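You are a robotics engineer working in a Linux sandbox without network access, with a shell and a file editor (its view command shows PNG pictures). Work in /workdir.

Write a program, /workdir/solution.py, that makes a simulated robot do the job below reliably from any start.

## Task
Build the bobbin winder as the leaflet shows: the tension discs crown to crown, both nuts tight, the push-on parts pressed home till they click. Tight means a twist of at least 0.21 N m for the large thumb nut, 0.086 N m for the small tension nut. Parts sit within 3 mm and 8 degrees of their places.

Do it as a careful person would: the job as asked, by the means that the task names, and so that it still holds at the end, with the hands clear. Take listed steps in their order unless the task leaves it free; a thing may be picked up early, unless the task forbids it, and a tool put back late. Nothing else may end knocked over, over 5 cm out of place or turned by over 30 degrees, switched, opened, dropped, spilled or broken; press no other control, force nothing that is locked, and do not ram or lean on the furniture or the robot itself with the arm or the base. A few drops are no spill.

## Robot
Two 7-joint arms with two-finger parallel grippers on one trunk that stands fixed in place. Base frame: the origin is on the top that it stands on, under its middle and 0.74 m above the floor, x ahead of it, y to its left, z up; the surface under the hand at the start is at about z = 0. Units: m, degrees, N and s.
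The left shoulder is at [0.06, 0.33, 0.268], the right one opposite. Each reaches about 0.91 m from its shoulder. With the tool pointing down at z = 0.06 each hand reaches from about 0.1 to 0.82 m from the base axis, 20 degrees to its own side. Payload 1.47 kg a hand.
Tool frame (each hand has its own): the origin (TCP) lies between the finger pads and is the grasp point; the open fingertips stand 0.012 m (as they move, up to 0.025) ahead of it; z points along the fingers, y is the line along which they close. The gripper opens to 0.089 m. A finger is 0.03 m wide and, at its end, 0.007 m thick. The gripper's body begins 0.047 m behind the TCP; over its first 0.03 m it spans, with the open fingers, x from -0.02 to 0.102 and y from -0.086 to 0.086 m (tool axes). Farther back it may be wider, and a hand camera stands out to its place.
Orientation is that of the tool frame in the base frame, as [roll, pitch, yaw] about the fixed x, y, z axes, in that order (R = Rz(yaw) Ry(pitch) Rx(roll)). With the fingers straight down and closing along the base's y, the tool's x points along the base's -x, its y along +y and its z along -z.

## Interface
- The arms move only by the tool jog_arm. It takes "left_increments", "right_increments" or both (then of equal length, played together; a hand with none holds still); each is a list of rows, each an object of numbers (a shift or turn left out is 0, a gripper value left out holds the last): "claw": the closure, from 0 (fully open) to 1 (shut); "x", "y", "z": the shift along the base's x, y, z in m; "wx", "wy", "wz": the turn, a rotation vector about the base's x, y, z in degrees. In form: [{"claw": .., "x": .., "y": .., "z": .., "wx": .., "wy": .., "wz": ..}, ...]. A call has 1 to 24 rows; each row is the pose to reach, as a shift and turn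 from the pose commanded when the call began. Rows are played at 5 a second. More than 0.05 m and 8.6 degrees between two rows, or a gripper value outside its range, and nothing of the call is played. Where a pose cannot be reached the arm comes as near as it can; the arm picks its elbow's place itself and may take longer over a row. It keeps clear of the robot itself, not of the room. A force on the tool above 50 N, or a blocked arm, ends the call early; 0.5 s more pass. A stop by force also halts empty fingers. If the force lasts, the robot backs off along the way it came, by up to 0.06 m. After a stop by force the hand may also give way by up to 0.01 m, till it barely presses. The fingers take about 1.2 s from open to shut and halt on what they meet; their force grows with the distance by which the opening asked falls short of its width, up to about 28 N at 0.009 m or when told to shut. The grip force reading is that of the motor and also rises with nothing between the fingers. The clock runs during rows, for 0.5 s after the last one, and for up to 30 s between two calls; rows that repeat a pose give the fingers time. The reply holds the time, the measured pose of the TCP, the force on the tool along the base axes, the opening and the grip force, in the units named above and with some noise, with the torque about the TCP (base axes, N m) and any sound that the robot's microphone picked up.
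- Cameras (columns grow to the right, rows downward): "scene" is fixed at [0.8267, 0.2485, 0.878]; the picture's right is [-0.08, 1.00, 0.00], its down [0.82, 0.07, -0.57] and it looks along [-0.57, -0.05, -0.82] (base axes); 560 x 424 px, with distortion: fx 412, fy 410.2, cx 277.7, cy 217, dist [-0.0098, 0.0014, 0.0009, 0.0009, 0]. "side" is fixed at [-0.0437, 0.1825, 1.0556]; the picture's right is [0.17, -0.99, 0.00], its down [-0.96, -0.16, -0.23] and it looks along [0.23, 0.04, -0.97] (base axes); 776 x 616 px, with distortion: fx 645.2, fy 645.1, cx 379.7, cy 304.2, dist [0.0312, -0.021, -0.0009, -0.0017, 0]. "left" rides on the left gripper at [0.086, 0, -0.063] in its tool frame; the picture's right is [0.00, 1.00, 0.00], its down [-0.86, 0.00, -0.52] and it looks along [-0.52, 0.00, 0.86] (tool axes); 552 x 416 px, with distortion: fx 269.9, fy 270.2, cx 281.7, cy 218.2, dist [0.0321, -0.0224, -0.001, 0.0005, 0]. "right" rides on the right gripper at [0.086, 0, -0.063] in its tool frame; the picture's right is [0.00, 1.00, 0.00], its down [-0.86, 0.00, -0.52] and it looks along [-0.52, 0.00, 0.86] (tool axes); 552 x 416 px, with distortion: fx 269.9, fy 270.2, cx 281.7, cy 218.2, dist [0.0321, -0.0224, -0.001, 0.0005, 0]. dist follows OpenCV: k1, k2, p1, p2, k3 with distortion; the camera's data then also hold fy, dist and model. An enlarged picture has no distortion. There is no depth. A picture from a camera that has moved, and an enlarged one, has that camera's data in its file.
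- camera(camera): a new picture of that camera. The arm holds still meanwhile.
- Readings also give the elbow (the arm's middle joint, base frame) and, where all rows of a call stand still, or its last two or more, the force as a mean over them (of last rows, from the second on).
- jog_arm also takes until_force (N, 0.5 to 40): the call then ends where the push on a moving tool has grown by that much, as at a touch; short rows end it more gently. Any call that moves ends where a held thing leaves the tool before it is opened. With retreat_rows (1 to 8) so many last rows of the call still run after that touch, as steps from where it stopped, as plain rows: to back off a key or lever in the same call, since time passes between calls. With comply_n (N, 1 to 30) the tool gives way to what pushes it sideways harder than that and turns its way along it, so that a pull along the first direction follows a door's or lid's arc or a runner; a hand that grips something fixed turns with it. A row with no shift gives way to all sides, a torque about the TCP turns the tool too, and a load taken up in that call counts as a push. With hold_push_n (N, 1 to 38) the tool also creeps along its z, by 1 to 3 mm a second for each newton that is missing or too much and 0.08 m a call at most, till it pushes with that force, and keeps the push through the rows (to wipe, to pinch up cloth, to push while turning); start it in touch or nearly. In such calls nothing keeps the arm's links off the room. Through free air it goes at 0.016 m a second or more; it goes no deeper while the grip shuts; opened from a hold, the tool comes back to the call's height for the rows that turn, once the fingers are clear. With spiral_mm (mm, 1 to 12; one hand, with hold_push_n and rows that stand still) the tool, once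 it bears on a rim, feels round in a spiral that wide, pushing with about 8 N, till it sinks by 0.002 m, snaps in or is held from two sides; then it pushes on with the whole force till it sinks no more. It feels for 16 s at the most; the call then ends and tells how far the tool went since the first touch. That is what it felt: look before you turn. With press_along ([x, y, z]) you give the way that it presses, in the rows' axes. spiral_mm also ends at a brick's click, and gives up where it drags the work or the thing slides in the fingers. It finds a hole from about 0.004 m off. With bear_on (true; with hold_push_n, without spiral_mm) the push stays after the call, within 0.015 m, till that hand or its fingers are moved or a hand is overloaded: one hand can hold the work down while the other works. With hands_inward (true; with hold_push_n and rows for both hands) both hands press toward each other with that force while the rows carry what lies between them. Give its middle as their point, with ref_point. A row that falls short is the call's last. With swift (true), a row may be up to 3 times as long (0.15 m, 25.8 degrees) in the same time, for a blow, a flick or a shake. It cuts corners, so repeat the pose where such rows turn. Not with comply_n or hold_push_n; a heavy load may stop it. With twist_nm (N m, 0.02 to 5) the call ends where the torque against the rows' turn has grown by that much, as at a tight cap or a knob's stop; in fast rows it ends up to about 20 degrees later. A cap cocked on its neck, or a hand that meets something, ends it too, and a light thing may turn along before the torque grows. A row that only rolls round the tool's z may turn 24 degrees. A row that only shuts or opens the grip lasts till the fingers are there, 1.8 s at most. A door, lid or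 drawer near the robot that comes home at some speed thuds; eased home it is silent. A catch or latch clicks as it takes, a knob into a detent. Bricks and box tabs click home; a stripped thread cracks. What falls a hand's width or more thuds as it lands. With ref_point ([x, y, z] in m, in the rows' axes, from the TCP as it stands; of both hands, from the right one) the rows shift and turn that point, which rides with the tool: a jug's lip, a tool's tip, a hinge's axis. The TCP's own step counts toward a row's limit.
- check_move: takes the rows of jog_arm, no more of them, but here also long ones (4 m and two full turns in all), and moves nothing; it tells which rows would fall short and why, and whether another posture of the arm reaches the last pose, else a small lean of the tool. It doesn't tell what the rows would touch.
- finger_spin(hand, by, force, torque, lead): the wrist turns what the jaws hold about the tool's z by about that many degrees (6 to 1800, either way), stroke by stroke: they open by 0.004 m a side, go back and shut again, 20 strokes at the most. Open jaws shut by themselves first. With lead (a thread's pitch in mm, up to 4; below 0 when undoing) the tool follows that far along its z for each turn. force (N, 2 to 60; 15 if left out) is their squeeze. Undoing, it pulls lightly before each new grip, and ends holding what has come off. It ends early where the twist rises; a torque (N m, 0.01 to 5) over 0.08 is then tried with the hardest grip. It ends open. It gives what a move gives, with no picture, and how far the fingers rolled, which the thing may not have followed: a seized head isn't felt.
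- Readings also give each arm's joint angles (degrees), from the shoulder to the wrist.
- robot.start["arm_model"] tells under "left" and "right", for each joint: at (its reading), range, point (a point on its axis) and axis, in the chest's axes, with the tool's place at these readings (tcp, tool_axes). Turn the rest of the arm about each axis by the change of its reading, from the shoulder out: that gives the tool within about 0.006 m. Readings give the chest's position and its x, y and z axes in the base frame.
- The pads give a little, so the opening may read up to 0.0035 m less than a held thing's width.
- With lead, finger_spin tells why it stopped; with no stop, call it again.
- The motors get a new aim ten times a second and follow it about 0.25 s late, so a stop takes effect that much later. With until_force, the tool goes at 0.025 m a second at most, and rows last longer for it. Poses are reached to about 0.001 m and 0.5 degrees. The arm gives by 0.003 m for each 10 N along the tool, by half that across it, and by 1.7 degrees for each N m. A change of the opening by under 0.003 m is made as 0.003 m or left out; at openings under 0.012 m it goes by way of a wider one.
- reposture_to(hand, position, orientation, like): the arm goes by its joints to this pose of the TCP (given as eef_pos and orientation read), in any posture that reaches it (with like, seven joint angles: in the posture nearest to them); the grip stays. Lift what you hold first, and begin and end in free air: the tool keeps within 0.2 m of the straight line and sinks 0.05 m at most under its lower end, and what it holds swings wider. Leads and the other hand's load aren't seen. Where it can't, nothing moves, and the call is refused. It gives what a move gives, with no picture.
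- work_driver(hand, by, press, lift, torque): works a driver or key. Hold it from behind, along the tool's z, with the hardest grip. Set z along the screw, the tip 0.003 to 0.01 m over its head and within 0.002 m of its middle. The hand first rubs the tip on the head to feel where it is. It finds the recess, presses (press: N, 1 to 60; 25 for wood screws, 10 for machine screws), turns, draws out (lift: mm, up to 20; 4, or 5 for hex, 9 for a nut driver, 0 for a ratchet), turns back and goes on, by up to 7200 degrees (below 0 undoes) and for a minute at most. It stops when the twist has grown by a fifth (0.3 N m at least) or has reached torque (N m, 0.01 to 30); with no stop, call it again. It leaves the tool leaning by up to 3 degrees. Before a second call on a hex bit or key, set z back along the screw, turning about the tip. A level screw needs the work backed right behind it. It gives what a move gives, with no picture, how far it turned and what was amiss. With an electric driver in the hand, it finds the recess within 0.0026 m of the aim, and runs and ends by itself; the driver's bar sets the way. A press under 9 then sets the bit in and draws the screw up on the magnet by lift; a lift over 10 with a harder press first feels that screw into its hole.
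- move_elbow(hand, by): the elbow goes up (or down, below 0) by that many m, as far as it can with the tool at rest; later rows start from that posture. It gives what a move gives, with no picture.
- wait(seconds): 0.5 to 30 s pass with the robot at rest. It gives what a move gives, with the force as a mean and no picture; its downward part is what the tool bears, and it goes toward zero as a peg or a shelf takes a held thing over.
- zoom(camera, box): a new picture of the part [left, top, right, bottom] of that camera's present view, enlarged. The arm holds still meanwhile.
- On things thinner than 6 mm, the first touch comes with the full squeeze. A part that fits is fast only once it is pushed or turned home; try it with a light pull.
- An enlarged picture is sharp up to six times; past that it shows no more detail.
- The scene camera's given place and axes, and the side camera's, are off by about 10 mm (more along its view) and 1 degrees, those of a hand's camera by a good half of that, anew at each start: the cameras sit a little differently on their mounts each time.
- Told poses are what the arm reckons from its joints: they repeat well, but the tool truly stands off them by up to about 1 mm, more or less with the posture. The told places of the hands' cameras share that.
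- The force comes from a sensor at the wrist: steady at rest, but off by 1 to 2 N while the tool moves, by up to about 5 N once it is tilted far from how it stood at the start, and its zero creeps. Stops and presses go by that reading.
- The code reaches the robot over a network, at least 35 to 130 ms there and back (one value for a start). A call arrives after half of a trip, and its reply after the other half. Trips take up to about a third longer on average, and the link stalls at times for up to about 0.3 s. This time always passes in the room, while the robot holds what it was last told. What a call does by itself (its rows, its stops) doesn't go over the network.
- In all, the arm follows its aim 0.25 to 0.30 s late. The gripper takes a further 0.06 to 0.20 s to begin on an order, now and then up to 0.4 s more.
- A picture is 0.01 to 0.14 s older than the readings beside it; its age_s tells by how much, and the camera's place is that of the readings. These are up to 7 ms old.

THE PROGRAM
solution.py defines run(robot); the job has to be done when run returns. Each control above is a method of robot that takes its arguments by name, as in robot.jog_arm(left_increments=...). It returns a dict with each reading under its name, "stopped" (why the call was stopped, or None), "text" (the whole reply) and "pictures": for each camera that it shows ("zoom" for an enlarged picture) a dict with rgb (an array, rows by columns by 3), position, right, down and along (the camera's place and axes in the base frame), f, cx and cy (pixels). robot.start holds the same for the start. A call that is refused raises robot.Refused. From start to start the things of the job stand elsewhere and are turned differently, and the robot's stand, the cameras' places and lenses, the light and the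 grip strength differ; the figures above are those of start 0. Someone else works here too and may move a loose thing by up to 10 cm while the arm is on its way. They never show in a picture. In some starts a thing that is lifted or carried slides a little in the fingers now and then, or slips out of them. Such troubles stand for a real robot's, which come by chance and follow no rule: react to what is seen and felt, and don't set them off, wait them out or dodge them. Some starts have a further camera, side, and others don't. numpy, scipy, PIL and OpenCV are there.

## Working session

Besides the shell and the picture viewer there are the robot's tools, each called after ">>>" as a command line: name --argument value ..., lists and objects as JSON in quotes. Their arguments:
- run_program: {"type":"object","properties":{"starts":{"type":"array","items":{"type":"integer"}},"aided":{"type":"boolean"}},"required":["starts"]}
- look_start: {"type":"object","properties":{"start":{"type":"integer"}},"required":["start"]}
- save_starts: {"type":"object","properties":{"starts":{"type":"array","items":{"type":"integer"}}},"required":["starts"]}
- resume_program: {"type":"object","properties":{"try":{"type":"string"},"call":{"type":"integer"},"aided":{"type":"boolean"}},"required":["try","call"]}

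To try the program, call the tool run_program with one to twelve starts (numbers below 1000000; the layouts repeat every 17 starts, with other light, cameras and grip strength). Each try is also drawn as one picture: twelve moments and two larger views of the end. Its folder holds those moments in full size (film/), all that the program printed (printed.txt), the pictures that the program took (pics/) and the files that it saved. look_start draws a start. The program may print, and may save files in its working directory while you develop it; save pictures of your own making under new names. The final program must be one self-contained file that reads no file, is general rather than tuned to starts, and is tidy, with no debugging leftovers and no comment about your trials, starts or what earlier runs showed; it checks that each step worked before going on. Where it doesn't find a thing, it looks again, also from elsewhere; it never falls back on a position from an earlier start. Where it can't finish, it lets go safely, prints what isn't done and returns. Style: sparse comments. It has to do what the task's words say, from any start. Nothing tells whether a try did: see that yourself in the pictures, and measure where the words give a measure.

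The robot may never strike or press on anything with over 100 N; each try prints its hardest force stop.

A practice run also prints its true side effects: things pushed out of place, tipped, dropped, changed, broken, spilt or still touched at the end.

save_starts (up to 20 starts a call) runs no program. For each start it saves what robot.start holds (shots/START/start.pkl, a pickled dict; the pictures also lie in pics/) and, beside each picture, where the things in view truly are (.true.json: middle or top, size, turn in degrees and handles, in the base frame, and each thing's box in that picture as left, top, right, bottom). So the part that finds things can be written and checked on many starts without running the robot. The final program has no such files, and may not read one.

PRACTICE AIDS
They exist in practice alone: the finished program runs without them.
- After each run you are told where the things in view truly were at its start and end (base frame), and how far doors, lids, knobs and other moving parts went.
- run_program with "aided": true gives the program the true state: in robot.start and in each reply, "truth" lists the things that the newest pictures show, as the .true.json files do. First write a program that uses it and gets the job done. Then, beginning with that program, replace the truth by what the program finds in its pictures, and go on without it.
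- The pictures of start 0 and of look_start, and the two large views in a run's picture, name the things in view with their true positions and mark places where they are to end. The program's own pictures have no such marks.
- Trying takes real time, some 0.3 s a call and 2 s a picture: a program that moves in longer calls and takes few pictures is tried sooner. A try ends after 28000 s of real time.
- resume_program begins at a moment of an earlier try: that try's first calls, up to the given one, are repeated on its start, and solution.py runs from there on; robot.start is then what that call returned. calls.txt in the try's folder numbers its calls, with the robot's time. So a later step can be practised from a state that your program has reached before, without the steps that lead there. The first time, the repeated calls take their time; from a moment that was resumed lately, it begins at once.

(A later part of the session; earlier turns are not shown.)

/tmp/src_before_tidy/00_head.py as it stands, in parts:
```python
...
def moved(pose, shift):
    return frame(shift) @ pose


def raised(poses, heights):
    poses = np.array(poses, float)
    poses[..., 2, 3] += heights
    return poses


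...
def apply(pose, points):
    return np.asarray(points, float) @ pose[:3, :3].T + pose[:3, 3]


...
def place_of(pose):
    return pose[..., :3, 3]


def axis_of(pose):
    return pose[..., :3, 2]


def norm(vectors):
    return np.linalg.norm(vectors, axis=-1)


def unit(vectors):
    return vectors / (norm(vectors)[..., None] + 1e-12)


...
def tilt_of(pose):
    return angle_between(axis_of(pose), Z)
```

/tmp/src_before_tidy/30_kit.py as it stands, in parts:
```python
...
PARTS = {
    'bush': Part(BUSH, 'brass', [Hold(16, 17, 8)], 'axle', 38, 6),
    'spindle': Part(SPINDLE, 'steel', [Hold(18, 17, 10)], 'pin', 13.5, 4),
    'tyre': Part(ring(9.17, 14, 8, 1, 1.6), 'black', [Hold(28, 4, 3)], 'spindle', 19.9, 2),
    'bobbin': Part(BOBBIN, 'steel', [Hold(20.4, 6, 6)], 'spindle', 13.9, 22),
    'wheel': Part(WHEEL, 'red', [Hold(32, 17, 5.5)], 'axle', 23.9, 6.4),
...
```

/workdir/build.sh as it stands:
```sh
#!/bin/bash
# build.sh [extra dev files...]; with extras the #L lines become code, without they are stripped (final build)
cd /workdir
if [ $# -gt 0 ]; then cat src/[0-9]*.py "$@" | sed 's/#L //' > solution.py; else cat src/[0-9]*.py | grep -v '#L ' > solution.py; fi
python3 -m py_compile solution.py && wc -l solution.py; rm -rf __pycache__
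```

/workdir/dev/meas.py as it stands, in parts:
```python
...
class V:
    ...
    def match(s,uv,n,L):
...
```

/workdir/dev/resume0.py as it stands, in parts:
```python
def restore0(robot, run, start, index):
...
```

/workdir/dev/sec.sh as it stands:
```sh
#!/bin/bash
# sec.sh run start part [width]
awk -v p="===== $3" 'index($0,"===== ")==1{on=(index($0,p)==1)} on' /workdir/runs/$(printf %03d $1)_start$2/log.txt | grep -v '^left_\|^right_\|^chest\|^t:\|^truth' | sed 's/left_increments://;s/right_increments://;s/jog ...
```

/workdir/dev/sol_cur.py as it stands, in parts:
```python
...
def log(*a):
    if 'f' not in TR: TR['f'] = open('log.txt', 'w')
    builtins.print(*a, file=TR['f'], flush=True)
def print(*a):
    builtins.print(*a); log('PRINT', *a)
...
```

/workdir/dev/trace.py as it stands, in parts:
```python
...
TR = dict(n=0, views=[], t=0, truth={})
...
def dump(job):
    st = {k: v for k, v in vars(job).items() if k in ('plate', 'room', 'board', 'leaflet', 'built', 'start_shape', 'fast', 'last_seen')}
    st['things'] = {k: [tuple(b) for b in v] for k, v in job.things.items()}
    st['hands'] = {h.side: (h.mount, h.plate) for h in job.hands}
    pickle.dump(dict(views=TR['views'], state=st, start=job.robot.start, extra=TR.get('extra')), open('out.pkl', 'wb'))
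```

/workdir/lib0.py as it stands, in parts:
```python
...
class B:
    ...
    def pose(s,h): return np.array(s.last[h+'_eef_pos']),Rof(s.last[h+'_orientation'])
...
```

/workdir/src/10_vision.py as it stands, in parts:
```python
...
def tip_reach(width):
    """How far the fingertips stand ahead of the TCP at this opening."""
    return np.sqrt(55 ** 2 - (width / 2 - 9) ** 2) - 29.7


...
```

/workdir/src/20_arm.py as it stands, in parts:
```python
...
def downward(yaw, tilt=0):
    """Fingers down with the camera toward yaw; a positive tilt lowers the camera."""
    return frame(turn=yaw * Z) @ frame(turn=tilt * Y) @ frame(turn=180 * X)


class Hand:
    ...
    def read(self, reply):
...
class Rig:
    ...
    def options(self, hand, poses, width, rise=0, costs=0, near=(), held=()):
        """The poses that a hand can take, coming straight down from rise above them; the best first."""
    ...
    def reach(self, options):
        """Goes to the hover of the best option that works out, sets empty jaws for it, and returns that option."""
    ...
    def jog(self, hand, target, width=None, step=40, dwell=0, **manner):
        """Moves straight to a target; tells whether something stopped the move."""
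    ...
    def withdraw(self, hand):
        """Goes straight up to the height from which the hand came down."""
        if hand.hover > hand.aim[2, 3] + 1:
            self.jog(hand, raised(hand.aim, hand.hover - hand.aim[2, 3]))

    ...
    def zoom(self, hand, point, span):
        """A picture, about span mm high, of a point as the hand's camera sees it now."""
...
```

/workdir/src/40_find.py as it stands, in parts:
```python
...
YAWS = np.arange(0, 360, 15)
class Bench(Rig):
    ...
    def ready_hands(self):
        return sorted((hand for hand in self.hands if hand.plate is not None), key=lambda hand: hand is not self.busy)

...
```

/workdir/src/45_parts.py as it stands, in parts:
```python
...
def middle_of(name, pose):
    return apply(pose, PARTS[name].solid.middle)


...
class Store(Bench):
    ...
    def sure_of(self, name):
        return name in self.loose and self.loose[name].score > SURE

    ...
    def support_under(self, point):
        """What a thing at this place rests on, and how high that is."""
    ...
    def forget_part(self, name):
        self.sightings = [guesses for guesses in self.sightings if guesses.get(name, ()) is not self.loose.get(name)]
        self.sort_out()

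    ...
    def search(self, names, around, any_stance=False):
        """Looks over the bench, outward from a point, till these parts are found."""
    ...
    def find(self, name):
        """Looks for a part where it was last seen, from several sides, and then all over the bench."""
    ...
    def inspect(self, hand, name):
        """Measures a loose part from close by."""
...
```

```bash
cd /workdir; grep -n -B4 -A1 -i 'force on the tool\|above 50\|overload\|blocked' runs/045_start75/log.txt | grep -v '^--' | cut -c1-260 | head -30; echo; grep -n -i 'force on the tool\|above 50\|overload\|blocked' runs/045_start78/log.txt | cut -c1-230
```

```text
31-  view 7 left at [258. 109.  22.] 125
32-  [53.5] jog_arm left_increments:2r:claw=0.89 -> [257.5 109.4 136.7] w9.2 F [-0.1 -0.6  0.2]   | 
33-  [54.6] reposture_to hand:left like:[45, -15, 0, 151, 0, 44, -75] -> [303.7  86.1 127. ] w9.2 F [ 0.  -0.5  0. ] dq 2.0  | 
34-  [55.8] jog_arm left_increments:3r:z=-85.00 -> [303.2  86.3  42.4] w9.2 F [ 0.1 -0.4 -0.1]   | 
35:  [57.7] jog_arm left_increments:9r:z=-9.00 until_force:3 -> [303.   86.1  37.3] w9.2 F [ 0.1 -0.3  0. ]  stopped in row 6 (left hand): the force on the tool changed by as much as was asked; the c | 
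36-  [58.9] jog_arm left_increments:3r:z=89.85 -> [302.2  86.2 127.8] w9.2 F [ 0.   0.  -0.4]   | 
56-  view 13 right at [258. 109.  22.] 125
57-  [91.5] jog_arm right_increments:2r:claw=0.89 -> [258.1 109.1 136.6] w9.2 F [-0.4  0.4 -1. ]   | 
58-  [92.5] reposture_to hand:right like:[61, 5, 0, 129, 0, 46, -89] -> [281.4  65.  127.5] w9.2 F [ 0.   0.5 -0.5] dq 2.0  | 
59-  [93.7] jog_arm right_increments:3r:z=-85.00 -> [281.8  65.3  42. ] w9.2 F [ 0.   0.4 -0.8]   | 
60:  [95.8] jog_arm right_increments:9r:z=-9.00 until_force:3 -> [281.6  65.2  37.2] w9.2 F [-0.2 -0.2 -0.2]  stopped in row 8 (right hand): the force on the tool changed by as much as was asked; the  | 
61-  [97.0] jog_arm right_increments:3r:z=89.95 -> [281.4  64.6 127. ] w9.2 F [-0.1  0.1 -1. ]   | 
467-NUDGE tyre [  48.85 -230.86   36.6 ] [-28.28  28.28   0.  ] lean 25 cost 6.5
468-  [393.1] jog_arm left_increments:2r:z=-60.00 -> [  49.  -230.9   44.5] w0.0 F [-0.3  0.  -0.3]   | 
469-  [394.9] jog_arm left_increments:6r:z=-8.00 until_force:3 -> [  48.7 -231.    36.7] w0.0 F [ 0.   0.  -0.8]   | 
470-  [397.6] jog_arm left_increments:11r: hold_push_n:5 press_along:[0, 0, -1] -> [  49.  -231.5   32.5] w0.0 F [0.6 2.4 5.2]   | 
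471:  [399.6] jog_arm left_increments:14r:x=-28.28 y=28.28 hold_push_n:5 press_along:[0, 0, -1] -> [  37.5 -221.6   30.2] w0.0 F [-0.5  2.1  3.3]  stopped in row 7 (left hand): the force on the tool passed its limit at 134 N (the reading | stops so far: 1, the
472-  [400.7] jog_arm left_increments:3r:z=12.00 -> [  37.2 -223.4   43.3] w0.0 F [-0.2  0.4 -0.8]   | stops so far: 1, the hardest at 134 N
716-NUDGE tyre [  41.72 -225.42   36.6 ] [-28.28  28.28   0.  ] lean 25 cost 4.8
717-  [641.7] jog_arm left_increments:2r:z=-60.00 -> [  41.3 -225.4   44.6] w0.0 F [ 0.1 -0.5 -0.7]   | stops so far: 1, the hardest at 134 N
718-  [643.5] jog_arm left_increments:6r:z=-8.00 until_force:3 -> [  41.1 -225.6   36.5] w0.0 F [-0.6 -0.4 -0.4]   | stops so far: 1, the hardest at 134 N
719-  [646.3] jog_arm left_increments:11r: hold_push_n:5 press_along:[0, 0, -1] -> [  41.5 -225.5   32.4] w0.0 F [0.3 2.7 6.2]   | stops so far: 1, the hardest at 134 N
720:  [648.1] jog_arm left_increments:14r:x=-28.28 y=28.28 hold_push_n:5 press_along:[0, 0, -1] -> [  32.5 -219.2   36.1] w0.0 F [-0.5  2.   9. ]  stopped in row 5 (left hand): the force on the tool passed its limit at 101 N (the reading | stops so far: 2, the
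721-  [649.3] jog_arm left_increments:3r:z=12.00 -> [  34.6 -218.5   45.2] w0.0 F [-0.1 -0.6 -0.8]   | stops so far: 2, the hardest at 134 N
764-   seen [  36. -217.    4.] [('tyre', 143, np.float64(0.89), 0, [36.4, -217.3, 4.0])]
765-PICK tyre left cost 20.1 lean 0 off [ 0.1  -0.58  0.  ] [-0. -0. -0.] grip [-9.    0.   26.07]
766-  [685.1] jog_arm left_increments:2r:x=0.10 y=-0.57 z=-53.00 wx=-0.00 wy=-0.00 -> [  34.  -209.2   40.7] w38.8 F [ 0.3 -0.2 -1.3]   | stops so far: 2, the hardest at 134 N
767-  [686.5] jog_arm left_increments:4r:z=-12.00 until_force:4 -> [  34.5 -209.    28.6] w38.8 F [ 0.3  0.1 -0.6]   | stops so far: 2, the hardest at 134 N
768:  [688.4] jog_arm left_increments:6r:z=-5.76 until_force:3 -> [  34.4 -208.9   24.5] w38.8 F [ 0.6 -0.5 -0.6]  stopped in row 6 (left hand): the force on the tool changed by as much as was asked; the c | stops so far: 2, the hardest at 134 N
769-  [689.2] jog_arm left_increments:1r:z=1.16 -> [  34.2 -208.9   25.5] w38.8 F [ 0.6 -0.3 -1.1]   | stops so far: 2, the hardest at 134 N

32:  [47.5] jog_arm left_increments:9r:z=-9.00 until_force:3 -> [304.1 195.4  37.5] w9.9 F [0.2 0.3 0.1]  stopped in row 8 (left hand): the force on the tool changed by as much as was asked; the c | 
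56:  [82.5] jog_arm right_increments:9r:z=-9.00 until_force:3 -> [303.  196.5  38.4] w9.7 F [ 0.  -0.5  0.4]  stopped in row 7 (right hand): the force on the tool changed by as much as was asked; the  | 
425:  [291.8] jog_arm right_increments:6r:z=-5.77 until_force:3 -> [320.9 -22.6  37.1] w38.9 F [ 0.3 -0.4  0.5]  stopped in row 6 (right hand): the force on the tool changed by as much as was asked; the  | 
1330:  [786.2] jog_arm right_increments:6r:z=-5.34 until_force:3 -> [141.6 250.1  29.8] w30.8 F [ 0.2 -0.7  0.7]  stopped in row 6 (right hand): the force on the tool changed by as much as was asked; the  | 
1945:  [1101.0] jog_arm right_increments:6r:z=-5.51 until_force:3 -> [146.   85.5  25.6] w34.5 F [ 0.5 -0.4  0.8]  stopped in row 5 (right hand): the force on the tool changed by as much as was asked; the  | 
1977:  [1120.6] jog_arm right_increments:6r:z=-5.64 until_force:3 -> [146.5  94.1  25.5] w36.1 F [ 0.8 -0.3  0.7]  stopped in row 6 (right hand): the force on the tool changed by as much as was asked; the  | 
2007:  [1140.4] jog_arm right_increments:6r:z=-5.65 until_force:3 -> [137.8  78.4  25.3] w36.3 F [ 0.5 -0.5  0.5]  stopped in row 6 (right hand): the force on the tool changed by as much as was asked; the  | 
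2037:  [1159.7] jog_arm right_increments:6r:z=-5.64 until_force:3 -> [144.8  91.5  25.3] w36.1 F [ 0.4 -0.7  0.6]  stopped in row 6 (right hand): the force on the tool changed by as much as was asked; the  | 
2039:  [1161.7] jog_arm right_increments:3r:claw=1.00 -> [144.8  91.6  28.8] w0.0 F [ 0.5 -0.2 -0.2]  stopped in row 1 (right hand): the force on the tool passed its limit at 50 N (the reading | stops so far: 1, the hardest at 50 
2067:  [1178.6] jog_arm right_increments:6r:z=-5.64 until_force:3 -> [144.5  92.5  25.4] w36.1 F [ 1.  -0.7  0.7]  stopped in row 5 (right hand): the force on the tool changed by as much as was asked; the  | stops so far: 1, the h
2097:  [1198.0] jog_arm right_increments:6r:z=-5.65 until_force:3 -> [141.7  88.6  25.2] w36.3 F [ 0.1 -1.   0.7]  stopped in row 6 (right hand): the force on the tool changed by as much as was asked; the  | stops so far: 1, the h
2129:  [1217.7] jog_arm right_increments:6r:z=-5.61 until_force:3 -> [132.6  75.4  25.3] w35.7 F [ 0.4 -0.5  0.5]  stopped in row 6 (right hand): the force on the tool changed by as much as was asked; the  | stops so far: 1, the h
2155:  [1236.6] jog_arm right_increments:6r:z=-5.64 until_force:3 -> [123.4  58.9  25.7] w35.7 F [ 0.5 -1.   1.2]  stopped in row 6 (right hand): the force on the tool changed by as much as was asked; the  | stops so far: 1, the h
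2185:  [1256.5] jog_arm right_increments:6r:z=-5.64 until_force:3 -> [120.5  44.6  25.2] w36.1 F [ 0.1 -0.8 -0.1]  stopped in row 6 (right hand): the force on the tool changed by as much as was asked; the  | stops so far: 1, the h
2222:  [1280.1] jog_arm right_increments:6r:z=-5.64 until_force:3 -> [123.5  54.   25.2] w36.1 F [-0.1 -0.4  0.2]  stopped in row 6 (right hand): the force on the tool changed by as much as was asked; the  | stops so far: 1, the h
2252:  [1299.7] jog_arm right_increments:6r:z=-5.61 until_force:3 -> [121.   45.9  25.3] w35.7 F [-0.3 -0.9  1.1]  stopped in row 6 (right hand): the force on the tool changed by as much as was asked; the  | stops so far: 1, the h
2282:  [1319.0] jog_arm right_increments:6r:z=-5.65 until_force:3 -> [117.5  36.   25.2] w36.3 F [ 0.3 -0.5  0.5]  stopped in row 6 (right hand): the force on the tool changed by as much as was asked; the  | stops so far: 1, the h
2369:  [1384.4] jog_arm right_increments:6r:z=-5.60 until_force:3 -> [263.3 246.6  58.4] w36.1 F [-0.2 -0.3  0.9]  stopped in row 6 (right hand): the force on the tool changed by as much as was asked; the  | stops so far: 1, the h
2475:  [1471.1] jog_arm left_increments:11r:z=-15.50 until_force:3 -> [124.3  41.1  30.7] w26.9 F [0.6 0.6 1.2]  stopped in row 11 (left hand): the force on the tool changed by as much as was asked; the  | stops so far: 1, the har
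2555:  [1523.3] jog_arm right_increments:5r:z=-16.00 until_force:4 -> [237.9 232.1  67.5] w38.9 F [ 0.1 -0.1  0.4]  stopped in row 5 (right hand): the force on the tool changed by as much as was asked; the  | stops so far: 1, the 
2594:  [1553.3] jog_arm right_increments:5r:z=-16.00 until_force:4 -> [237.7 230.9  67. ] w38.9 F [-0.3 -0.5  0.4]  stopped in row 5 (right hand): the force on the tool changed by as much as was asked; the  | stops so far: 1, the 
2641:  [1588.0] jog_arm right_increments:5r:z=-16.00 until_force:4 -> [237.9 231.4  67.1] w38.9 F [ 0.1 -0.6  0.5]  stopped in row 5 (right hand): the force on the tool changed by as much as was asked; the  | stops so far: 1, the 
2690:  [1624.4] jog_arm right_increments:5r:z=-16.00 until_force:4 -> [237.6 231.6  66.7] w39.1 F [-0.3 -0.4  0.8]  stopped in row 5 (right hand): the force on the tool changed by as much as was asked; the  | stops so far: 1, the 
2739:  [1660.5] jog_arm right_increments:5r:z=-16.00 until_force:4 -> [237.8 231.4  67. ] w38.9 F [ 0.4 -0.2  0.1]  stopped in row 5 (right hand): the force on the tool changed by as much as was asked; the  | stops so far: 1, the 
2790:  [1697.1] jog_arm right_increments:5r:z=-16.00 until_force:4 -> [237.5 231.4  66.9] w38.4 F [ 0.1 -0.5  0.5]  stopped in row 5 (right hand): the force on the tool changed by as much as was asked; the  | stops so far: 1, the 
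2835:  [1732.6] jog_arm right_increments:5r:z=-16.00 until_force:4 -> [238.2 231.2  66.8] w38.9 F [ 0.4 -0.5  0.5]  stopped in row 5 (right hand): the force on the tool changed by as much as was asked; the  | stops so far: 1, the 
2886:  [1767.7] jog_arm right_increments:5r:z=-16.00 until_force:4 -> [237.6 230.7  66.7] w38.4 F [-0.3 -0.6  0.5]  stopped in row 5 (right hand): the force on the tool changed by as much as was asked; the  | stops so far: 1, the 
2933:  [1802.2] jog_arm right_increments:5r:z=-16.00 until_force:4 -> [237.8 230.5  66.6] w39.1 F [-0.2 -0.5  0.3]  stopped in row 5 (right hand): the force on the tool changed by as much as was asked; the  | stops so far: 1, the 
2980:  [1836.8] jog_arm right_increments:5r:z=-16.00 until_force:4 -> [238.1 230.3  66.6] w38.4 F [ 0.2 -0.4  0.1]  stopped in row 5 (right hand): the force on the tool changed by as much as was asked; the  | stops so far: 1, the 
3025:  [1871.2] jog_arm right_increments:5r:z=-16.00 until_force:4 -> [238.2 230.3  66.8] w38.4 F [ 0.2 -0.6  0.3]  stopped in row 5 (right hand): the force on the tool changed by as much as was asked; the  | stops so far: 1, the 
3072:  [1906.0] jog_arm right_increments:5r:z=-16.00 until_force:4 -> [238.3 230.1  66.6] w38.9 F [ 0.  -0.5  0.8]  stopped in row 5 (right hand): the force on the tool changed by as much as was asked; the  | stops so far: 1, the 
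3117:  [1940.5] jog_arm right_increments:5r:z=-16.00 until_force:4 -> [238.1 229.6  66.5] w39.1 F [ 0.1 -0.8  0.3]  stopped in row 5 (right hand): the force on the tool changed by as much as was asked; the  | stops so far: 1, the 
3166:  [1974.7] jog_arm right_increments:5r:z=-16.00 until_force:4 -> [238.3 229.   66.5] w38.9 F [ 0.1 -0.5  0.6]  stopped in row 5 (right hand): the force on the tool changed by as much as was asked; the  | stops so far: 1, the 
3215:  [2009.0] jog_arm right_increments:5r:z=-16.00 until_force:4 -> [237.7 228.9  65.9] w38.9 F [ 0.1 -0.9 -0.1]  stopped in row 5 (right hand): the force on the tool changed by as much as was asked; the  | stops so far: 1, the 
3254:  [2082.2] jog_arm left_increments:11r:z=-15.50 until_force:3 -> [131.2  34.1  28.1] w20.7 F [0.8 1.  0.9]  stopped in row 11 (left hand): the force on the tool changed by as much as was asked; the  | stops so far: 1, the har
3291:  [2109.5] jog_arm left_increments:6r:z=-5.30 until_force:3 -> [139.8  33.2  27.9] w32.0 F [0.5 1.2 1. ]  stopped in row 6 (left hand): the force on the tool changed by as much as was asked; the c | stops so far: 1, the harde
3345:  [2183.0] jog_arm left_increments:6r:z=-5.40 until_force:3 -> [114.8  34.4  28.5] w32.0 F [0.6 1.  0.7]  stopped in row 6 (left hand): the force on the tool changed by as much as was asked; the c | stops so far: 1, the harde
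3380:  [2225.4] jog_arm left_increments:6r:z=-5.37 until_force:3 -> [405.6  87.2  28.7] w32.4 F [0.4 1.3 1. ]  stopped in row 6 (left hand): the force on the tool changed by as much as was asked; the c | stops so far: 1, the harde
3523:  [2323.1] jog_arm left_increments:6r:z=-5.66 until_force:3 -> [235.9  84.3  36.7] w36.8 F [0.7 1.6 1.1]  stopped in row 6 (left hand): the force on the tool changed by as much as was asked; the c | stops so far: 1, the harde
3553:  [2343.5] jog_arm left_increments:6r:z=-5.71 until_force:3 -> [239.6  76.9  38.6] w37.3 F [0.8 1.  0.9]  stopped in row 4 (left hand): the force on the tool changed by as much as was asked; the c | stops so far: 1, the harde
3585:  [2364.7] jog_arm left_increments:6r:z=-5.71 until_force:3 -> [231.7  81.1  36.8] w37.3 F [0.5 1.2 0.9]  stopped in row 6 (left hand): the force on the tool changed by as much as was asked; the c | stops so far: 1, the harde
3615:  [2385.3] jog_arm left_increments:6r:z=-5.66 until_force:3 -> [235.4  73.8  38.6] w36.8 F [0.9 0.9 0.9]  stopped in row 5 (left hand): the force on the tool changed by as much as was asked; the c | stops so far: 1, the harde
3651:  [2407.9] jog_arm left_increments:6r:z=-5.66 until_force:3 -> [243.9  69.3  37.5] w36.8 F [1.3 0.8 0.6]  stopped in row 6 (left hand): the force on the tool changed by as much as was asked; the c | stops so far: 1, the harde
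3689:  [2432.5] jog_arm left_increments:6r:z=-5.73 until_force:3 -> [249.6  67.6  36.6] w37.5 F [0.9 1.2 0.9]  stopped in row 6 (left hand): the force on the tool changed by as much as was asked; the c | stops so far: 1, the harde
3954:  [2634.4] jog_arm right_increments:6r:z=-5.71 until_force:3 -> [131.8  20.3  25.1] w37.3 F [ 0.4 -0.5 -0.7]  stopped in row 6 (right hand): the force on the tool changed by as much as was asked; the  | stops so far: 1, the h
3956:  [2636.3] jog_arm right_increments:3r:claw=1.00 -> [132.1  21.1  28.9] w0.0 F [ 0.2 -1.2  6.2]  stopped in row 1 (right hand): the force on the tool passed its limit at 50 N (the reading | stops so far: 2, the hardest at 50 
3999:  [2690.8] jog_arm right_increments:6r:z=-5.66 until_force:3 -> [126.8  13.4  25.2] w36.8 F [ 0.1 -0.8  0. ]  stopped in row 6 (right hand): the force on the tool changed by as much as was asked; the  | stops so far: 2, the h
4034:  [2744.8] jog_arm right_increments:6r:z=-5.73 until_force:3 -> [131.7  19.   25.1] w37.5 F [ 0.5 -0.3 -0.7]  stopped in row 6 (right hand): the force on the tool changed by as much as was asked; the  | stops so far: 2, the h
4079:  [2799.8] jog_arm right_increments:6r:z=-5.66 until_force:3 -> [124.9  27.2  25.3] w36.8 F [ 0.4 -0.3 -0.5]  stopped in row 6 (right hand): the force on the tool changed by as much as was asked; the  | stops so far: 2, the h
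4114:  [2854.7] jog_arm right_increments:6r:z=-5.71 until_force:3 -> [130.5  35.3  25.3] w36.8 F [ 0.6 -0.4 -0.7]  stopped in row 6 (right hand): the force on the tool changed by as much as was asked; the  | stops so far: 2, the h
4159:  [2909.0] jog_arm right_increments:6r:z=-5.66 until_force:3 -> [141.8  29.9  25.1] w36.8 F [ 0.2 -0.7 -0.9]  stopped in row 6 (right hand): the force on the tool changed by as much as was asked; the  | stops so far: 2, the h
4206:  [2964.6] jog_arm right_increments:6r:z=-5.73 until_force:3 -> [133.2  40.3  25.1] w37.5 F [ 0.6 -1.1 -1.3]  stopped in row 6 (right hand): the force on the tool changed by as much as was asked; the  | stops so far: 2, the h
4249:  [3019.9] jog_arm right_increments:6r:z=-5.66 until_force:3 -> [131.2  44.3  25.1] w36.8 F [ 0.4 -0.9 -1.5]  stopped in row 6 (right hand): the force on the tool changed by as much as was asked; the  | stops so far: 2, the h
4292:  [3075.0] jog_arm right_increments:6r:z=-5.66 until_force:3 -> [125.2  48.9  25.2] w36.8 F [ 0.2 -0.9 -1. ]  stopped in row 6 (right hand): the force on the tool changed by as much as was asked; the  | stops so far: 2, the h
4294:  [3076.9] jog_arm right_increments:3r:claw=1.00 -> [125.4  50.7  29.7] w8.0 F [1.  0.9 3.3]  stopped in row 1 (right hand): the force on the tool passed its limit at 50 N (the reading | stops so far: 3, the hardest at 50 N
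4331:  [3128.1] jog_arm right_increments:6r:z=-5.66 until_force:3 -> [122.2  38.8  25.4] w36.8 F [ 0.6 -0.7 -1.4]  stopped in row 6 (right hand): the force on the tool changed by as much as was asked; the  | stops so far: 3, the h
4364:  [3182.4] jog_arm right_increments:6r:z=-5.71 until_force:3 -> [125.4  46.8  25.1] w37.3 F [ 0.5 -1.  -0.8]  stopped in row 6 (right hand): the force on the tool changed by as much as was asked; the  | stops so far: 3, the h
4407:  [3237.8] jog_arm right_increments:6r:z=-5.62 until_force:3 -> [129.4  56.   25.4] w36.3 F [ 0.4 -0.9 -1.8]  stopped in row 6 (right hand): the force on the tool changed by as much as was asked; the  | stops so far: 3, the h
4446:  [3292.3] jog_arm right_increments:6r:z=-5.71 until_force:3 -> [141.2  51.3  25. ] w37.5 F [ 0.6 -1.1 -1.1]  stopped in row 6 (right hand): the force on the tool changed by as much as was asked; the  | stops so far: 3, the h
4489:  [3345.8] jog_arm right_increments:6r:z=-5.66 until_force:3 -> [147.6  49.5  25.1] w36.8 F [ 0.2 -1.6 -0.9]  stopped in row 6 (right hand): the force on the tool changed by as much as was asked; the  | stops so far: 3, the h
4536:  [3400.9] jog_arm right_increments:6r:z=-5.66 until_force:3 -> [142.1  53.   25.5] w36.8 F [ 0.8 -0.9 -1. ]  stopped in row 6 (right hand): the force on the tool changed by as much as was asked; the  | stops so far: 3, the h
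4538:  [3402.7] jog_arm right_increments:3r:claw=1.00 -> [141.9  55.2  29.6] w15.2 F [-1.  -0.5  3.2]  stopped in row 1 (right hand): the force on the tool passed its limit at 50 N (the reading | stops so far: 4, the hardest at 50
4593:  [3452.2] jog_arm right_increments:5r:z=-5.00 until_force:3 -> [230.  101.9  39.5] w23.2 F [ 1.1 -1.8 -0.1]  stopped in row 5 (right hand): the force on the tool changed by as much as was asked; the  | stops so far: 4, the h
4704:  [3557.6] jog_arm right_increments:6r:z=-5.35 until_force:3 -> [205.2 236.4  46. ] w31.3 F [ 1.3 -2.   0.3]  stopped in row 6 (right hand): the force on the tool changed by as much as was asked; the  | stops so far: 4, the h
4718:  [3571.7] jog_arm right_increments:11r:z=-15.50 until_force:3 -> [388.  101.9  30.1] w20.0 F [ 0.7 -1.2 -0.3]  stopped in row 11 (right hand): the force on the tool changed by as much as was asked; the | stops so far: 4, the
4803:  [3787.8] jog_arm right_increments:6r:z=-5.06 until_force:3 -> [501.2   2.7  29.4] w25.3 F [ 0.5 -0.8 -1. ]  stopped in row 6 (right hand): the force on the tool changed by as much as was asked; the  | stops so far: 4, the h
```

```bash
cd /workdir; sed -n '455,480p;705,716p' runs/045_start75/log.txt | grep -E 'view|seen|NUDGE|reposture' | cut -c1-170 | tail -22; grep -c NUDGE runs/045_start7[5678]/log.txt; grep 'passed its limit at 134' runs/045_start75/log.txt | head -1 | cut -c150-420; grep -h 'NUDGE' runs/045_start7[5678]/log.txt | awk '{print $2,$3}' | sed 's/\[.*//' | sort | uniq -c
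```

```text
  REFUSED reposture_to {'hand': 'left', 'position': '[0.05, -0.219, 0.104]', 'orientation': '[-179.61, 1.814, 66.682]', 'like': '[94.858, 22.398, -4.5, 109.478, 3.794, 46
  REFUSED reposture_to {'hand': 'left', 'position': '[0.05, -0.219, 0.109]', 'orientation': '[-179.363, 2.821, 67.354]', 'like': '[96.779, 21.449, -6.75, 110.289, 5.697, 
  [388.9] reposture_to hand:left like:[92, 4, 2, 128, -19, 55, 16] -> [  83.5 -106.8  140.1] w0.0 F [ 0.1  0.5 -1.1] dq 5.0  | 
  [391.9] reposture_to hand:left like:[95, 19, 0, 120, -39, 31, -98] -> [  48.8 -231.   105.2] w0.0 F [ 0.2  0.  -0.7] dq 4.0  | 
NUDGE tyre [  48.85 -230.86   36.6 ] [-28.28  28.28   0.  ] lean 25 cost 6.5
  [403.8] reposture_to hand:left like:[99, 5, 0, 106, 0, 68, -126] -> [ -15.2 -167.5  253.3] w0.0 F [-0.2  0.1 -0.5] dq 5.0  | stops so far: 1, the hardest at 134 N
  view 91 left at [  27. -209.    8.] 300
  view 92 left at [  43. -218.    8.] 80
   seen [  43. -218.    8.] [('tyre', 143, np.float64(0.89), 0, [39.4, -223.1, 4.0])]
  view 93 left at [  97. -171.   20.] 80
  REFUSED reposture_to {'hand': 'left', 'position': '[0.039, -0.214, 0.118]', 'orientation': '[179.852, -0.262, 92.405]', 'like': '[53.469, 28.222, 43.919, 107.088, -23.9
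  [636.8] reposture_to hand:left like:[54, 29, 44, 107, -25, 54, -159] -> [  39.5 -213.8  111.9] w0.0 F [ 0.5 -0.2 -0.9] dq 0.0  | stops so far: 1, the hardest at 134 N
  REFUSED reposture_to {'hand': 'left', 'position': '[0.039, -0.214, 0.118]', 'orientation': '[179.852, -0.262, 92.405]', 'like': '[53.469, 28.222, 43.919, 107.088, -23.9
  REFUSED reposture_to {'hand': 'left', 'position': '[0.04, -0.214, 0.13]', 'orientation': '[179.896, -0.17, 92.457]', 'like': '[52.849, 27.165, 44.68, 106.62, -22.965, 5
  REFUSED reposture_to {'hand': 'left', 'position': '[0.04, -0.214, 0.121]', 'orientation': '[179.891, -0.167, 92.466]', 'like': '[53.224, 27.982, 44.14, 107.06, -23.732,
  [637.8] reposture_to hand:left like:[53, 28, 44, 107, -24, 54, -159] -> [  39.3 -213.8  116. ] w0.0 F [ 0.5 -0.1 -0.7] dq 0.0  | stops so far: 1, the hardest at 134 N
  REFUSED reposture_to {'hand': 'left', 'position': '[0.04, -0.214, 0.121]', 'orientation': '[179.891, -0.167, 92.466]', 'like': '[53.224, 27.982, 44.14, 107.06, -23.732,
  REFUSED reposture_to {'hand': 'left', 'position': '[0.04, -0.214, 0.13]', 'orientation': '[179.858, -0.124, 92.438]', 'like': '[52.843, 27.177, 44.703, 106.621, -23.047
  REFUSED reposture_to {'hand': 'left', 'position': '[0.04, -0.214, 0.123]', 'orientation': '[179.855, -0.122, 92.444]', 'like': '[53.122, 27.789, 44.301, 106.96, -23.624
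  REFUSED reposture_to {'hand': 'left', 'position': '[0.04, -0.214, 0.119]', 'orientation': '[179.856, -0.123, 92.442]', 'like': '[53.261, 28.094, 44.101, 107.13, -23.912
  [640.6] reposture_to hand:left like:[59, 23, 40, 119, -58, 41, -86] -> [  41.3 -225.5  104.5] w0.0 F [ 0.3 -0.4 -0.7] dq 0.0  | stops so far: 1, the hardest at 134 N
NUDGE tyre [  41.72 -225.42   36.6 ] [-28.28  28.28   0.  ] lean 25 cost 4.8
runs/045_start75/log.txt:10
runs/045_start76/log.txt:34
runs/045_start77/log.txt:1
runs/045_start78/log.txt:3
d in row 7 (left hand): the force on the tool passed its limit at 134 N (the reading | stops so far: 1, the hardest at 134 N
      1 felt 
      2 lower disc
     18 spool pin
      3 tyre 
     23 upper disc
      1 washer 
```

```bash
cd /workdir; python3 - <<'EOF'
import glob,re,collections
seen={}
for d in sorted(glob.glob('runs/0[1234]*_start*')):
    r=int(d[5:8]); s=int(d.split('start')[1])
    if r<17 or r in (39,40,41,42,45): continue
    try: L=open(d+'/log.txt').read()
    except: continue
    if '===== stopper' not in L and 'slipped' not in L: continue
    ev=[]; lifts=0
    for line in L.splitlines():
        if re.match(r'GRIP .* rest',line): lifts+=1
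        m=re.search(r'MISHAP (\S+) the (.*) slipped',line)
        if m: ev.append('%s#%d'%(m[2],lifts))
    seen.setdefault(s,[]).append((r,ev))
print(len(seen),'starts')
for s,v in sorted(seen.items()):
    if any(e for r,e in v): print(s,[(r,e) for r,e in v],end='; ')
EOF
```

```text
56 starts
0 [(17, ['bush#1'])]; 1 [(18, ['spindle#2', 'spindle#4'])]; 2 [(17, ['wheel#5'])]; 3 [(17, ['wheel#5']), (18, [])]; 12 [(23, ['wheel#5'])]; 22 [(24, ['spindle#2', 'spring#13'])]; 23 [(29, ['bush#1', 'bush#2', 'bush#3'])]; 27 [(24, ['spindle#2'])]; 28 [(31, ['bush#1'])]; 30 [(24, ['knob#8'])]; 38 [(29, ['wheel#7']), (31, [])]; 53 [(35, ['tyre#3'])]; 54 [(38, ['large nut#7'])]; 65 [(44, ['large nut#7'])]; 72 [(44, ['wheel#6'])]; 
```

```bash
cd /workdir; for s in 75 77 78; do echo "== $s"; dev/sec.sh 45 $s washer 150 | awk '/^DROP/{f=1} f' | grep -E 'PICK|claw=1.00|until_force:3|GRIP washer rest' | sed -E 's/^ *\[[0-9.]+\] jog //; s/stopped in.*//; s/ \| *(stops.*)?$//; s/off \[.*grip/grip/; s/F \[.*\]//; s/PICK washer (left|right) cost [0-9.]+//' | tr '\n' ' ' | sed 's/ lean/\n lean/g; s/  */ /g' | cut -c1-190 | head -$([ $s = 75 ] && echo 5 || echo 18); done
```

```text
== 75

 lean 0 grip [ 0. -0. 25.89] 6r:z=-5.63 until_force:3 -> [169. 133.4 24.8] w36.0 3r:claw=1.00 -> [169.7 132.1 27.9] w0.0 
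 lean 0 grip [ 0. 0. 25.89] 6r:z=-5.60 until_force:3 -> [169.2 132.1 24.7] w35.6 3r:claw=1.00 -> [169.1 132.5 26.7] w0.0 
 lean 0 grip [ 0. 0. 25.89] 6r:z=-5.63 until_force:3 -> [165.6 127.7 24.5] w35.6 3r:claw=1.00 -> [165.4 127.8 26.8] w0.0 
 lean 0 grip [ 0. 0. 25.89] 6r:z=-5.57 until_force:3 -> [169.1 132.1 24.6] w35.2 3r:claw=1.00 -> [169.3 132.5 26.7] w0.0 
== 77

 lean 0 grip [-9. -0. 25.89] 6r:z=-5.60 until_force:3 -> [301.4 180.7 36.3] w35.6 3r:claw=1.00 -> [301.7 181.1 38.7] w0.0 2r:claw=1.00 -> [329.3 202.1 104.1] w0.0 6r:z=-8.00 until_force:3 ->
 lean 0 grip [ 0. -0. 25.89] 6r:z=-5.63 until_force:3 -> [285.4 188.8 36.5] w36.0 3r:claw=1.00 -> [285.9 188.5 38.7] w0.0 
 lean 0 grip [ 0. -0. 25.89] 6r:z=-5.63 until_force:3 -> [291.4 178.4 36.6] w36.0 3r:claw=1.00 -> [292.4 178. 38.9] w0.0 
 lean 0 grip [ 0. -0. 25.89] 6r:z=-5.60 until_force:3 -> [293.3 172.1 36.4] w35.6 3r:claw=1.00 -> [293.4 172.4 38.7] w0.0 
 lean 0 grip [ 0. 0. 25.89] 6r:z=-5.63 until_force:3 -> [292.4 178.5 36.5] w36.0 3r:claw=1.00 -> [292.4 178.5 37.6] w23.6 GRIP washer rest [-0.46 -0.22 -0.02 -0.03 -0.12 -0. ] 0.84 
== 78

 lean 0 grip [-0. -0. 25.89] 6r:z=-5.51 until_force:3 -> [146. 85.5 25.6] w34.5 3r:claw=1.00 -> [146. 85.4 27.5] w0.0 
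 lean 0 grip [-0. 0. 25.89] 6r:z=-5.64 until_force:3 -> [146.5 94.1 25.5] w36.1 3r:claw=1.00 -> [146.6 94.2 27.7] w0.0 
 lean 0 grip [-0. 0. 25.89] 6r:z=-5.65 until_force:3 -> [137.8 78.4 25.3] w36.3 3r:claw=1.00 -> [137.5 77.4 27.7] w0.0 
 lean 0 grip [ 0. 0. 25.89] 6r:z=-5.64 until_force:3 -> [144.8 91.5 25.3] w36.1 3r:claw=1.00 -> [144.8 91.6 28.8] w0.0 
 lean 0 grip [-0. 0. 25.89] 6r:z=-5.64 until_force:3 -> [144.5 92.5 25.4] w36.1 3r:claw=1.00 -> [144.6 92.8 27.7] w0.0 
 lean 0 grip [-0. -0. 25.89] 6r:z=-5.65 until_force:3 -> [141.7 88.6 25.2] w36.3 3r:claw=1.00 -> [141.9 88.7 27.6] w0.0 
 lean 0 grip [ 0. -0. 25.89] 6r:z=-5.61 until_force:3 -> [132.6 75.4 25.3] w35.7 3r:claw=1.00 -> [132.6 75.1 27.5] w0.0 
 lean 0 grip [ 0. 0. 25.89] 6r:z=-5.64 until_force:3 -> [123.4 58.9 25.7] w35.7 3r:claw=1.00 -> [123.5 59.9 27.6] w0.0 
 lean 0 grip [ 0. 0. 25.89] 6r:z=-5.64 until_force:3 -> [120.5 44.6 25.2] w36.1 3r:claw=1.00 -> [120.5 44.9 27.4] w0.0 
 lean 0 grip [-9.41 0. 24.58] 
 lean 0 grip [ 0. 0. 25.89] 6r:z=-5.64 until_force:3 -> [123.5 54. 25.2] w36.1 3r:claw=1.00 -> [123.3 53.9 27.6] w0.0 
 lean 0 grip [ 0. -0. 25.89] 6r:z=-5.61 until_force:3 -> [121. 45.9 25.3] w35.7 3r:claw=1.00 -> [121. 46.8 27.7] w0.0 
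 lean 0 grip [ 0. -0. 25.89] 6r:z=-5.65 until_force:3 -> [117.5 36. 25.2] w36.3 3r:claw=1.00 -> [117.7 35.8 26.4] w23.2 GRIP washer rest [ 0.24 0.22 -0.09 0.02 -0.69 0. ] 0.79 
 lean 19 grip [ 7.51 0. 23.86] 
 lean 17 grip [ 4.87 0. 23.32] 6r:z=-5.60 until_force:3 -> [263.3 246.6 58.4] w36.1 3r:claw=1.00 -> [264.1 246.3 59.5] w24.4 GRIP washer rest [ 0.41 0.22 0.02 0.06 0.07 -0.01] 0.46 
 lean 1 grip [ 0.41 0. 22.32] 3r:z=-3.00 until_force:3 -> [265.1 242.7 55.6] w36.1 3r:claw=1.00 -> [265. 242.7 55.5] w24.8 GRIP washer rest [ 0.3 0.21 0.02 -0.02 0.14 0.16] 0.80 
```

```bash
cd /workdir; cat dev/x_pinch.py; cat dev/resume0.py; grep -E '^ *[0-9]+ 12(5[6-9]|6[0-3])\.' runs/045_start75/calls.txt | tr '\n' ';'; dev/sec.sh 45 75 washer 150 | awk '/^DROP/{f=1} f' | grep -E '^ view' | head -3
```

```text
def run(robot):
    job, hand = restore0(robot, 39, 47, 179)
    hand.aim = hand.pose
    top = raised(hand.aim, 0)
    def centre():
        job.jog(hand, raised(hand.aim, 70 - hand.aim[2, 3]), 37)
        job.zoom(hand, place_of(hand.pose) * [1, 1, 0], 90)
        t = [t for t in TR['last']['truth'] if 'disc' in t['name'] and t['centre'][2] < 0.01][0]
        at = 1000 * np.array(t['centre']); log('disc', at, t)
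        return at
    def attempt(label, ask, after, lean=0, aside=0, roll=0):
        at = centre()
        pose = top @ frame(turn=lean * Y) @ frame(turn=roll * X)
        pose = moved(pose, at + 4 * Z - apply(pose, (aside, 0, 25)))
        job.jog(hand, raised(pose, 6), 30); job.jog(hand, raised(pose, 1))
        job.jog(hand, raised(pose, -9), step=1, until_force=3)
        touch = hand.pose[2, 3]
        job.jog(hand, raised(hand.aim, after), dwell=1)
        f = hand.force[2]
        job.jog(hand, hand.aim, ask, dwell=3)
        w, z, f2, g = hand.width, hand.pose[2, 3], hand.force[2], TR['last']['left_finger_force']
        job.jog(hand, raised(hand.aim, 4), step=1)
        def where():
            job.zoom(hand, apply(hand.pose, 25 * Z), 50)
            return [t['centre'][2] for t in TR['last']['truth'] if 'disc' in t['name'] and t['centre'][1] < -0.1]
        t = [where()]
        if t[0] and t[0][0] > 0.004:
            job.jog(hand, moved(hand.aim, -40 * Y), step=8); job.jog(hand, moved(hand.aim, 40 * Y), step=8)
            job.call('wait', seconds=3)
            t.append(where())
        print(label, 'touch %.1f F %.1f -> w %.1f z %.1f F %.1f grip %.1f; lifted w %.1f' % (touch, f, w, z, f2, g, hand.width), t)
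        job.jog(hand, raised(hand.aim, -3), step=3)
        job.jog(hand, hand.aim, 37, dwell=1)
    try:
        for after in (0, -1.2, 0, -2.5):
            for ask in (25.9, 25.7, 25.5, 25.3, 25.1, 24.8):
                attempt(f'{ask} {after}', ask, after)
    finally:
        dump(job)


def restore0(robot, run, start, index):
    o = pickle.load(open(f'/workdir/runs/{run:03d}_start{start}/out.pkl', 'rb'))
    now = dict(robot.start); robot.start.update({**o['start'], **{k: v for k, v in now.items() if k != 'pictures'}})
    job = Job(robot); e = o['views'][index]
    for k, v in o['state'].items():
        if k == 'things': job.things = {n: [Block(*b) for b in bl] for n, bl in v.items()}
        elif k == 'hands':
            for h in job.hands: h.mount, h.plate = v[h.side]
        else: setattr(job, k, v)
    job.built = dict(e['built']); job.sightings = [{n: Guess(60, 0.8, p)} for n, p in e['loose'].items()]
    job.fast = {n for n in job.fast if n in job.built}
    hand = job.busy = job.hands[e['side'] == 'right']
    hand.hover = hand.pose[2, 3]
    if e['held']:
        hand.held, hand.held_width, hand.came_from = e['held'], hand.width, np.eye(4); job.set_grip(hand, e['grip'])
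    job.sort_out(); TR['job'] = job
    return job, hand
973 1256.0 s reposture_to;974 1257.4 s jog_arm;975 1258.8 s jog_arm;976 1261.5 s reposture_to;977 1263.3 s jog_arm; view 153 left at [212. 65. 8.] 300
 view 154 left at [61. -4. 8.] 80
 view 155 left at [104. -94. 20.] 80
```

```bash
cd /workdir; cat > dev/x_lean.py <<'EOF'


def run(robot):
    job, hand = restore0(robot, RUN, START, VIEW)
    job.board_share = 0.9
    job.last_seen[NAME] = np.array(SPOT, float); job.forget_part(NAME)
    wide = PARTS[NAME].holds[0].width
    def attempt(lean, inset, ask, after):
        if not job.sure_of(NAME): job.find(NAME)
        def tool(yaw, pose):
            t = downward(yaw, -lean); back = unit(-axis_of(t) * [1, 1, 0])
            at = middle_of(NAME, pose) * [1, 1, 0] + job.support_under(place_of(pose))[1] * Z
            return moved(t, at - inset * back - apply(t, (-15, 0, tip_reach(wide))))
        poses = [raised(tool(yaw, job.loose[NAME].pose), 2) for yaw in YAWS]
        option = job.reach([o for h in job.ready_hands() for o in job.options(h, poses, wide + 11, 50, 2.0 * (h is not job.busy), near=(NAME, 'bench', 'plate', 'board'), held=('unseen',))])
        if option is None: return print(lean, 'no option')
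        h = option.hand; job.inspect(h, NAME); pose = job.loose[NAME].pose
        target = tool(YAWS[option.tag], pose)
        job.jog(h, raised(target, 8)); job.jog(h, raised(target, 2), step=4, until_force=4)
        job.jog(h, raised(target, -5), step=1, until_force=3)
        touch = h.pose[2, 3] - target[2, 3]
        job.jog(h, moved(target, (h.aim[2, 3] - target[2, 3] + after) * Z), dwell=1)
        f, off = h.force[2], norm(place_of(h.pose - target)[:2])
        job.jog(h, h.aim, ask, dwell=3)
        w, z, f2 = h.width, h.pose[2, 3] - target[2, 3], h.force[2]
        job.jog(h, raised(h.aim, 6), step=2); job.jog(h, raised(h.aim, 25))
        job.zoom(h, apply(h.pose, 25 * Z), 70)
        t = [round(1000 * t['centre'][2]) for t in TR['last']['truth'] if NAME.split()[-1] in t['name'] and norm(1000 * np.array(t['centre'][:2]) - pose[:2, 3]) < 30]
        print('lean', lean, 'inset', inset, 'ask', ask, 'after', after, '| tilt %.0f touch %.1f off %.1f F %.1f -> w %.1f z %.1f F %.1f; lifted w %.1f' % (tilt_of(pose), touch, off, f, w, z, f2, h.width), t, 'OK' * int(bool(t) and t[0] > 25))
        if h.width > 15:
            job.jog(h, raised(h.aim, -24)); job.jog(h, raised(h.aim, -6), step=1.5, until_force=3)
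        job.jog(h, h.aim, wide + 11, dwell=1); job.withdraw(h)
        job.last_seen[NAME] = middle_of(NAME, pose); job.forget_part(NAME)
    try:
        for args in TRIALS:
            try: attempt(*args)
            except Trouble as e: print(args, e); job.withdraw(job.busy)
    finally:
        dump(job)
EOF
cat > dev/x_cfg.py <<'EOF'
RUN, START, VIEW, NAME, SPOT = 45, 75, 153, 'washer', (169, 133, 1)
TRIALS = [(lean, inset, 0, 0.6) for _ in range(2) for lean, inset in ((20, -2), (30, -1), (45, 0), (55, 0.7), (63, 1.2), (70, 2), (70, 3.5))]
EOF
./build.sh dev/trace.py dev/resume0.py dev/x_cfg.py dev/x_lean.py
```

```text
2375 solution.py
```

>>> resume_program --try "045_start75" --call 977 --aided true

```text
start 75: the program ran to its end; ended at 1382 s after 179 calls; force stops 2, the hardest at 170 N; side effects: none; picture: runs/046_start75/film.png
truly, at the start (base frame, m): axle bush middle [0.403, 0.252, 0.012], turned -151.0 degrees; drive wheel middle [0.463, 0.122, 0.013], turned -131.0 degrees; flat washer middle [0.099, -0.014, 0.021], turned -135.0 degrees; bobbin spindle middle [0.529, 0.236, 0.018], turned -18.0 degrees; steel bobbin middle [0.253, 0.343, 0.006], turned 60.0 degrees; tension disc middle [0.06, -0.053, 0.022], turned -135.0 degrees; tension disc middle [0.021, -0.092, 0.022], turned -135.0 degrees; tension spring middle [0.104, -0.115, 0.019], turned -135.0 degrees; felt pad middle [0.138, -0.053, 0.022], turned -135.0 degrees; mint thread spool middle [0.36, 0.02, 0.028], turned -54.0 degrees; large thumb nut middle [0.173, 0.192, 0.008], turned -120.0 degrees; crank knob middle [0.32, 0.408, 0.01], turned -179.0 degrees; rubber tyre middle [0.06, -0.131, 0.024], turned -135.0 degrees; small tension nut middle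 [0.249, 0.28, 0.006], turned 141.0 degrees; guide post middle [0.017, 0.124, 0.007], turned -21.0 degrees; spool pin middle [0.177, -0.092, 0.047], turned -135.0 degrees
truly, at the end (base frame, m): axle bush middle [0.308, 0.145, 0.03], turned 81.0 degrees; drive wheel middle [0.309, 0.145, 0.032], turned -128.0 degrees; flat washer middle [0.24, 0.131, 0.013], turned -102.0 degrees; bobbin spindle middle [0.288, 0.065, 0.021], turned 142.0 degrees; steel bobbin middle [0.259, 0.096, 0.022], turned 0.0 degrees; tension disc middle [0.06, -0.053, 0.022], turned -135.0 degrees; tension disc middle [0.021, -0.092, 0.022], turned -135.0 degrees; tension spring middle [0.104, -0.115, 0.019], turned -135.0 degrees; felt pad middle [0.138, -0.053, 0.022], turned -135.0 degrees; mint thread spool middle [0.36, 0.02, 0.028], turned -54.0 degrees; large thumb nut middle [0.173, 0.192, 0.008], turned -120.0 degrees; crank knob middle [0.32, 0.408, 0.01], turned -179.0 degrees; rubber tyre middle [0.288, 0.056, 0.026], turned 169.0 degrees; small tension nut middle [0.249, 0.28, 0.006], turned 141.0 degrees; guide post middle [0.017, 0.124, 0.007], turned -21.0 degrees; spool pin middle [0.177, -0.092, 0.047], turned -135.0 degrees
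lean 20 inset -2 ask 0 after 0.6 | tilt 0 touch -0.3 off 0.5 F -0.2 -> w 0.0 z 1.4 F 5.2; lifted w 0.0 [] 
30 no option
45 no option
55 no option
63 no option
lean 70 inset 2 ask 0 after 0.6 | tilt 4 touch -0.3 off 0.4 F 0.8 -> w 0.0 z 2.2 F 3.4; lifted w 0.0 [13] 
lean 70 inset 3.5 ask 0 after 0.6 | tilt 3 touch -0.1 off 0.7 F 1.3 -> w 0.0 z 2.0 F 5.4; lifted w 0.0 [13] 
lean 20 inset -2 ask 0 after 0.6 | tilt 0 touch -0.5 off 0.3 F -0.2 -> w 23.2 z 0.7 F 0.1; lifted w 23.2 [44] OK
lean 30 inset -1 ask 0 after 0.6 | tilt 17 touch -0.4 off 0.1 F 0.6 -> w 0.0 z 1.7 F 2.1; lifted w 0.0 [13] 
45 no option
55 no option
lean 63 inset 1.2 ask 0 after 0.6 | tilt 3 touch -0.2 off 0.8 F 1.2 -> w 24.8 z 0.2 F 1.0; lifted w 24.8 [44] OK
lean 70 inset 2 ask 0 after 0.6 | tilt 3 touch -0.3 off 0.7 F 1.7 -> w 24.8 z -0.0 F 1.5; lifted w 24.8 [44] OK
70 no option
```

```bash
cd /workdir; grep -n -B5 'passed its limit' runs/046_start75/log.txt | sed -E 's/_increments//; s/\| stops so far.*//; s/ +/ /g' | cut -c1-215
```

```text
(no output)
```

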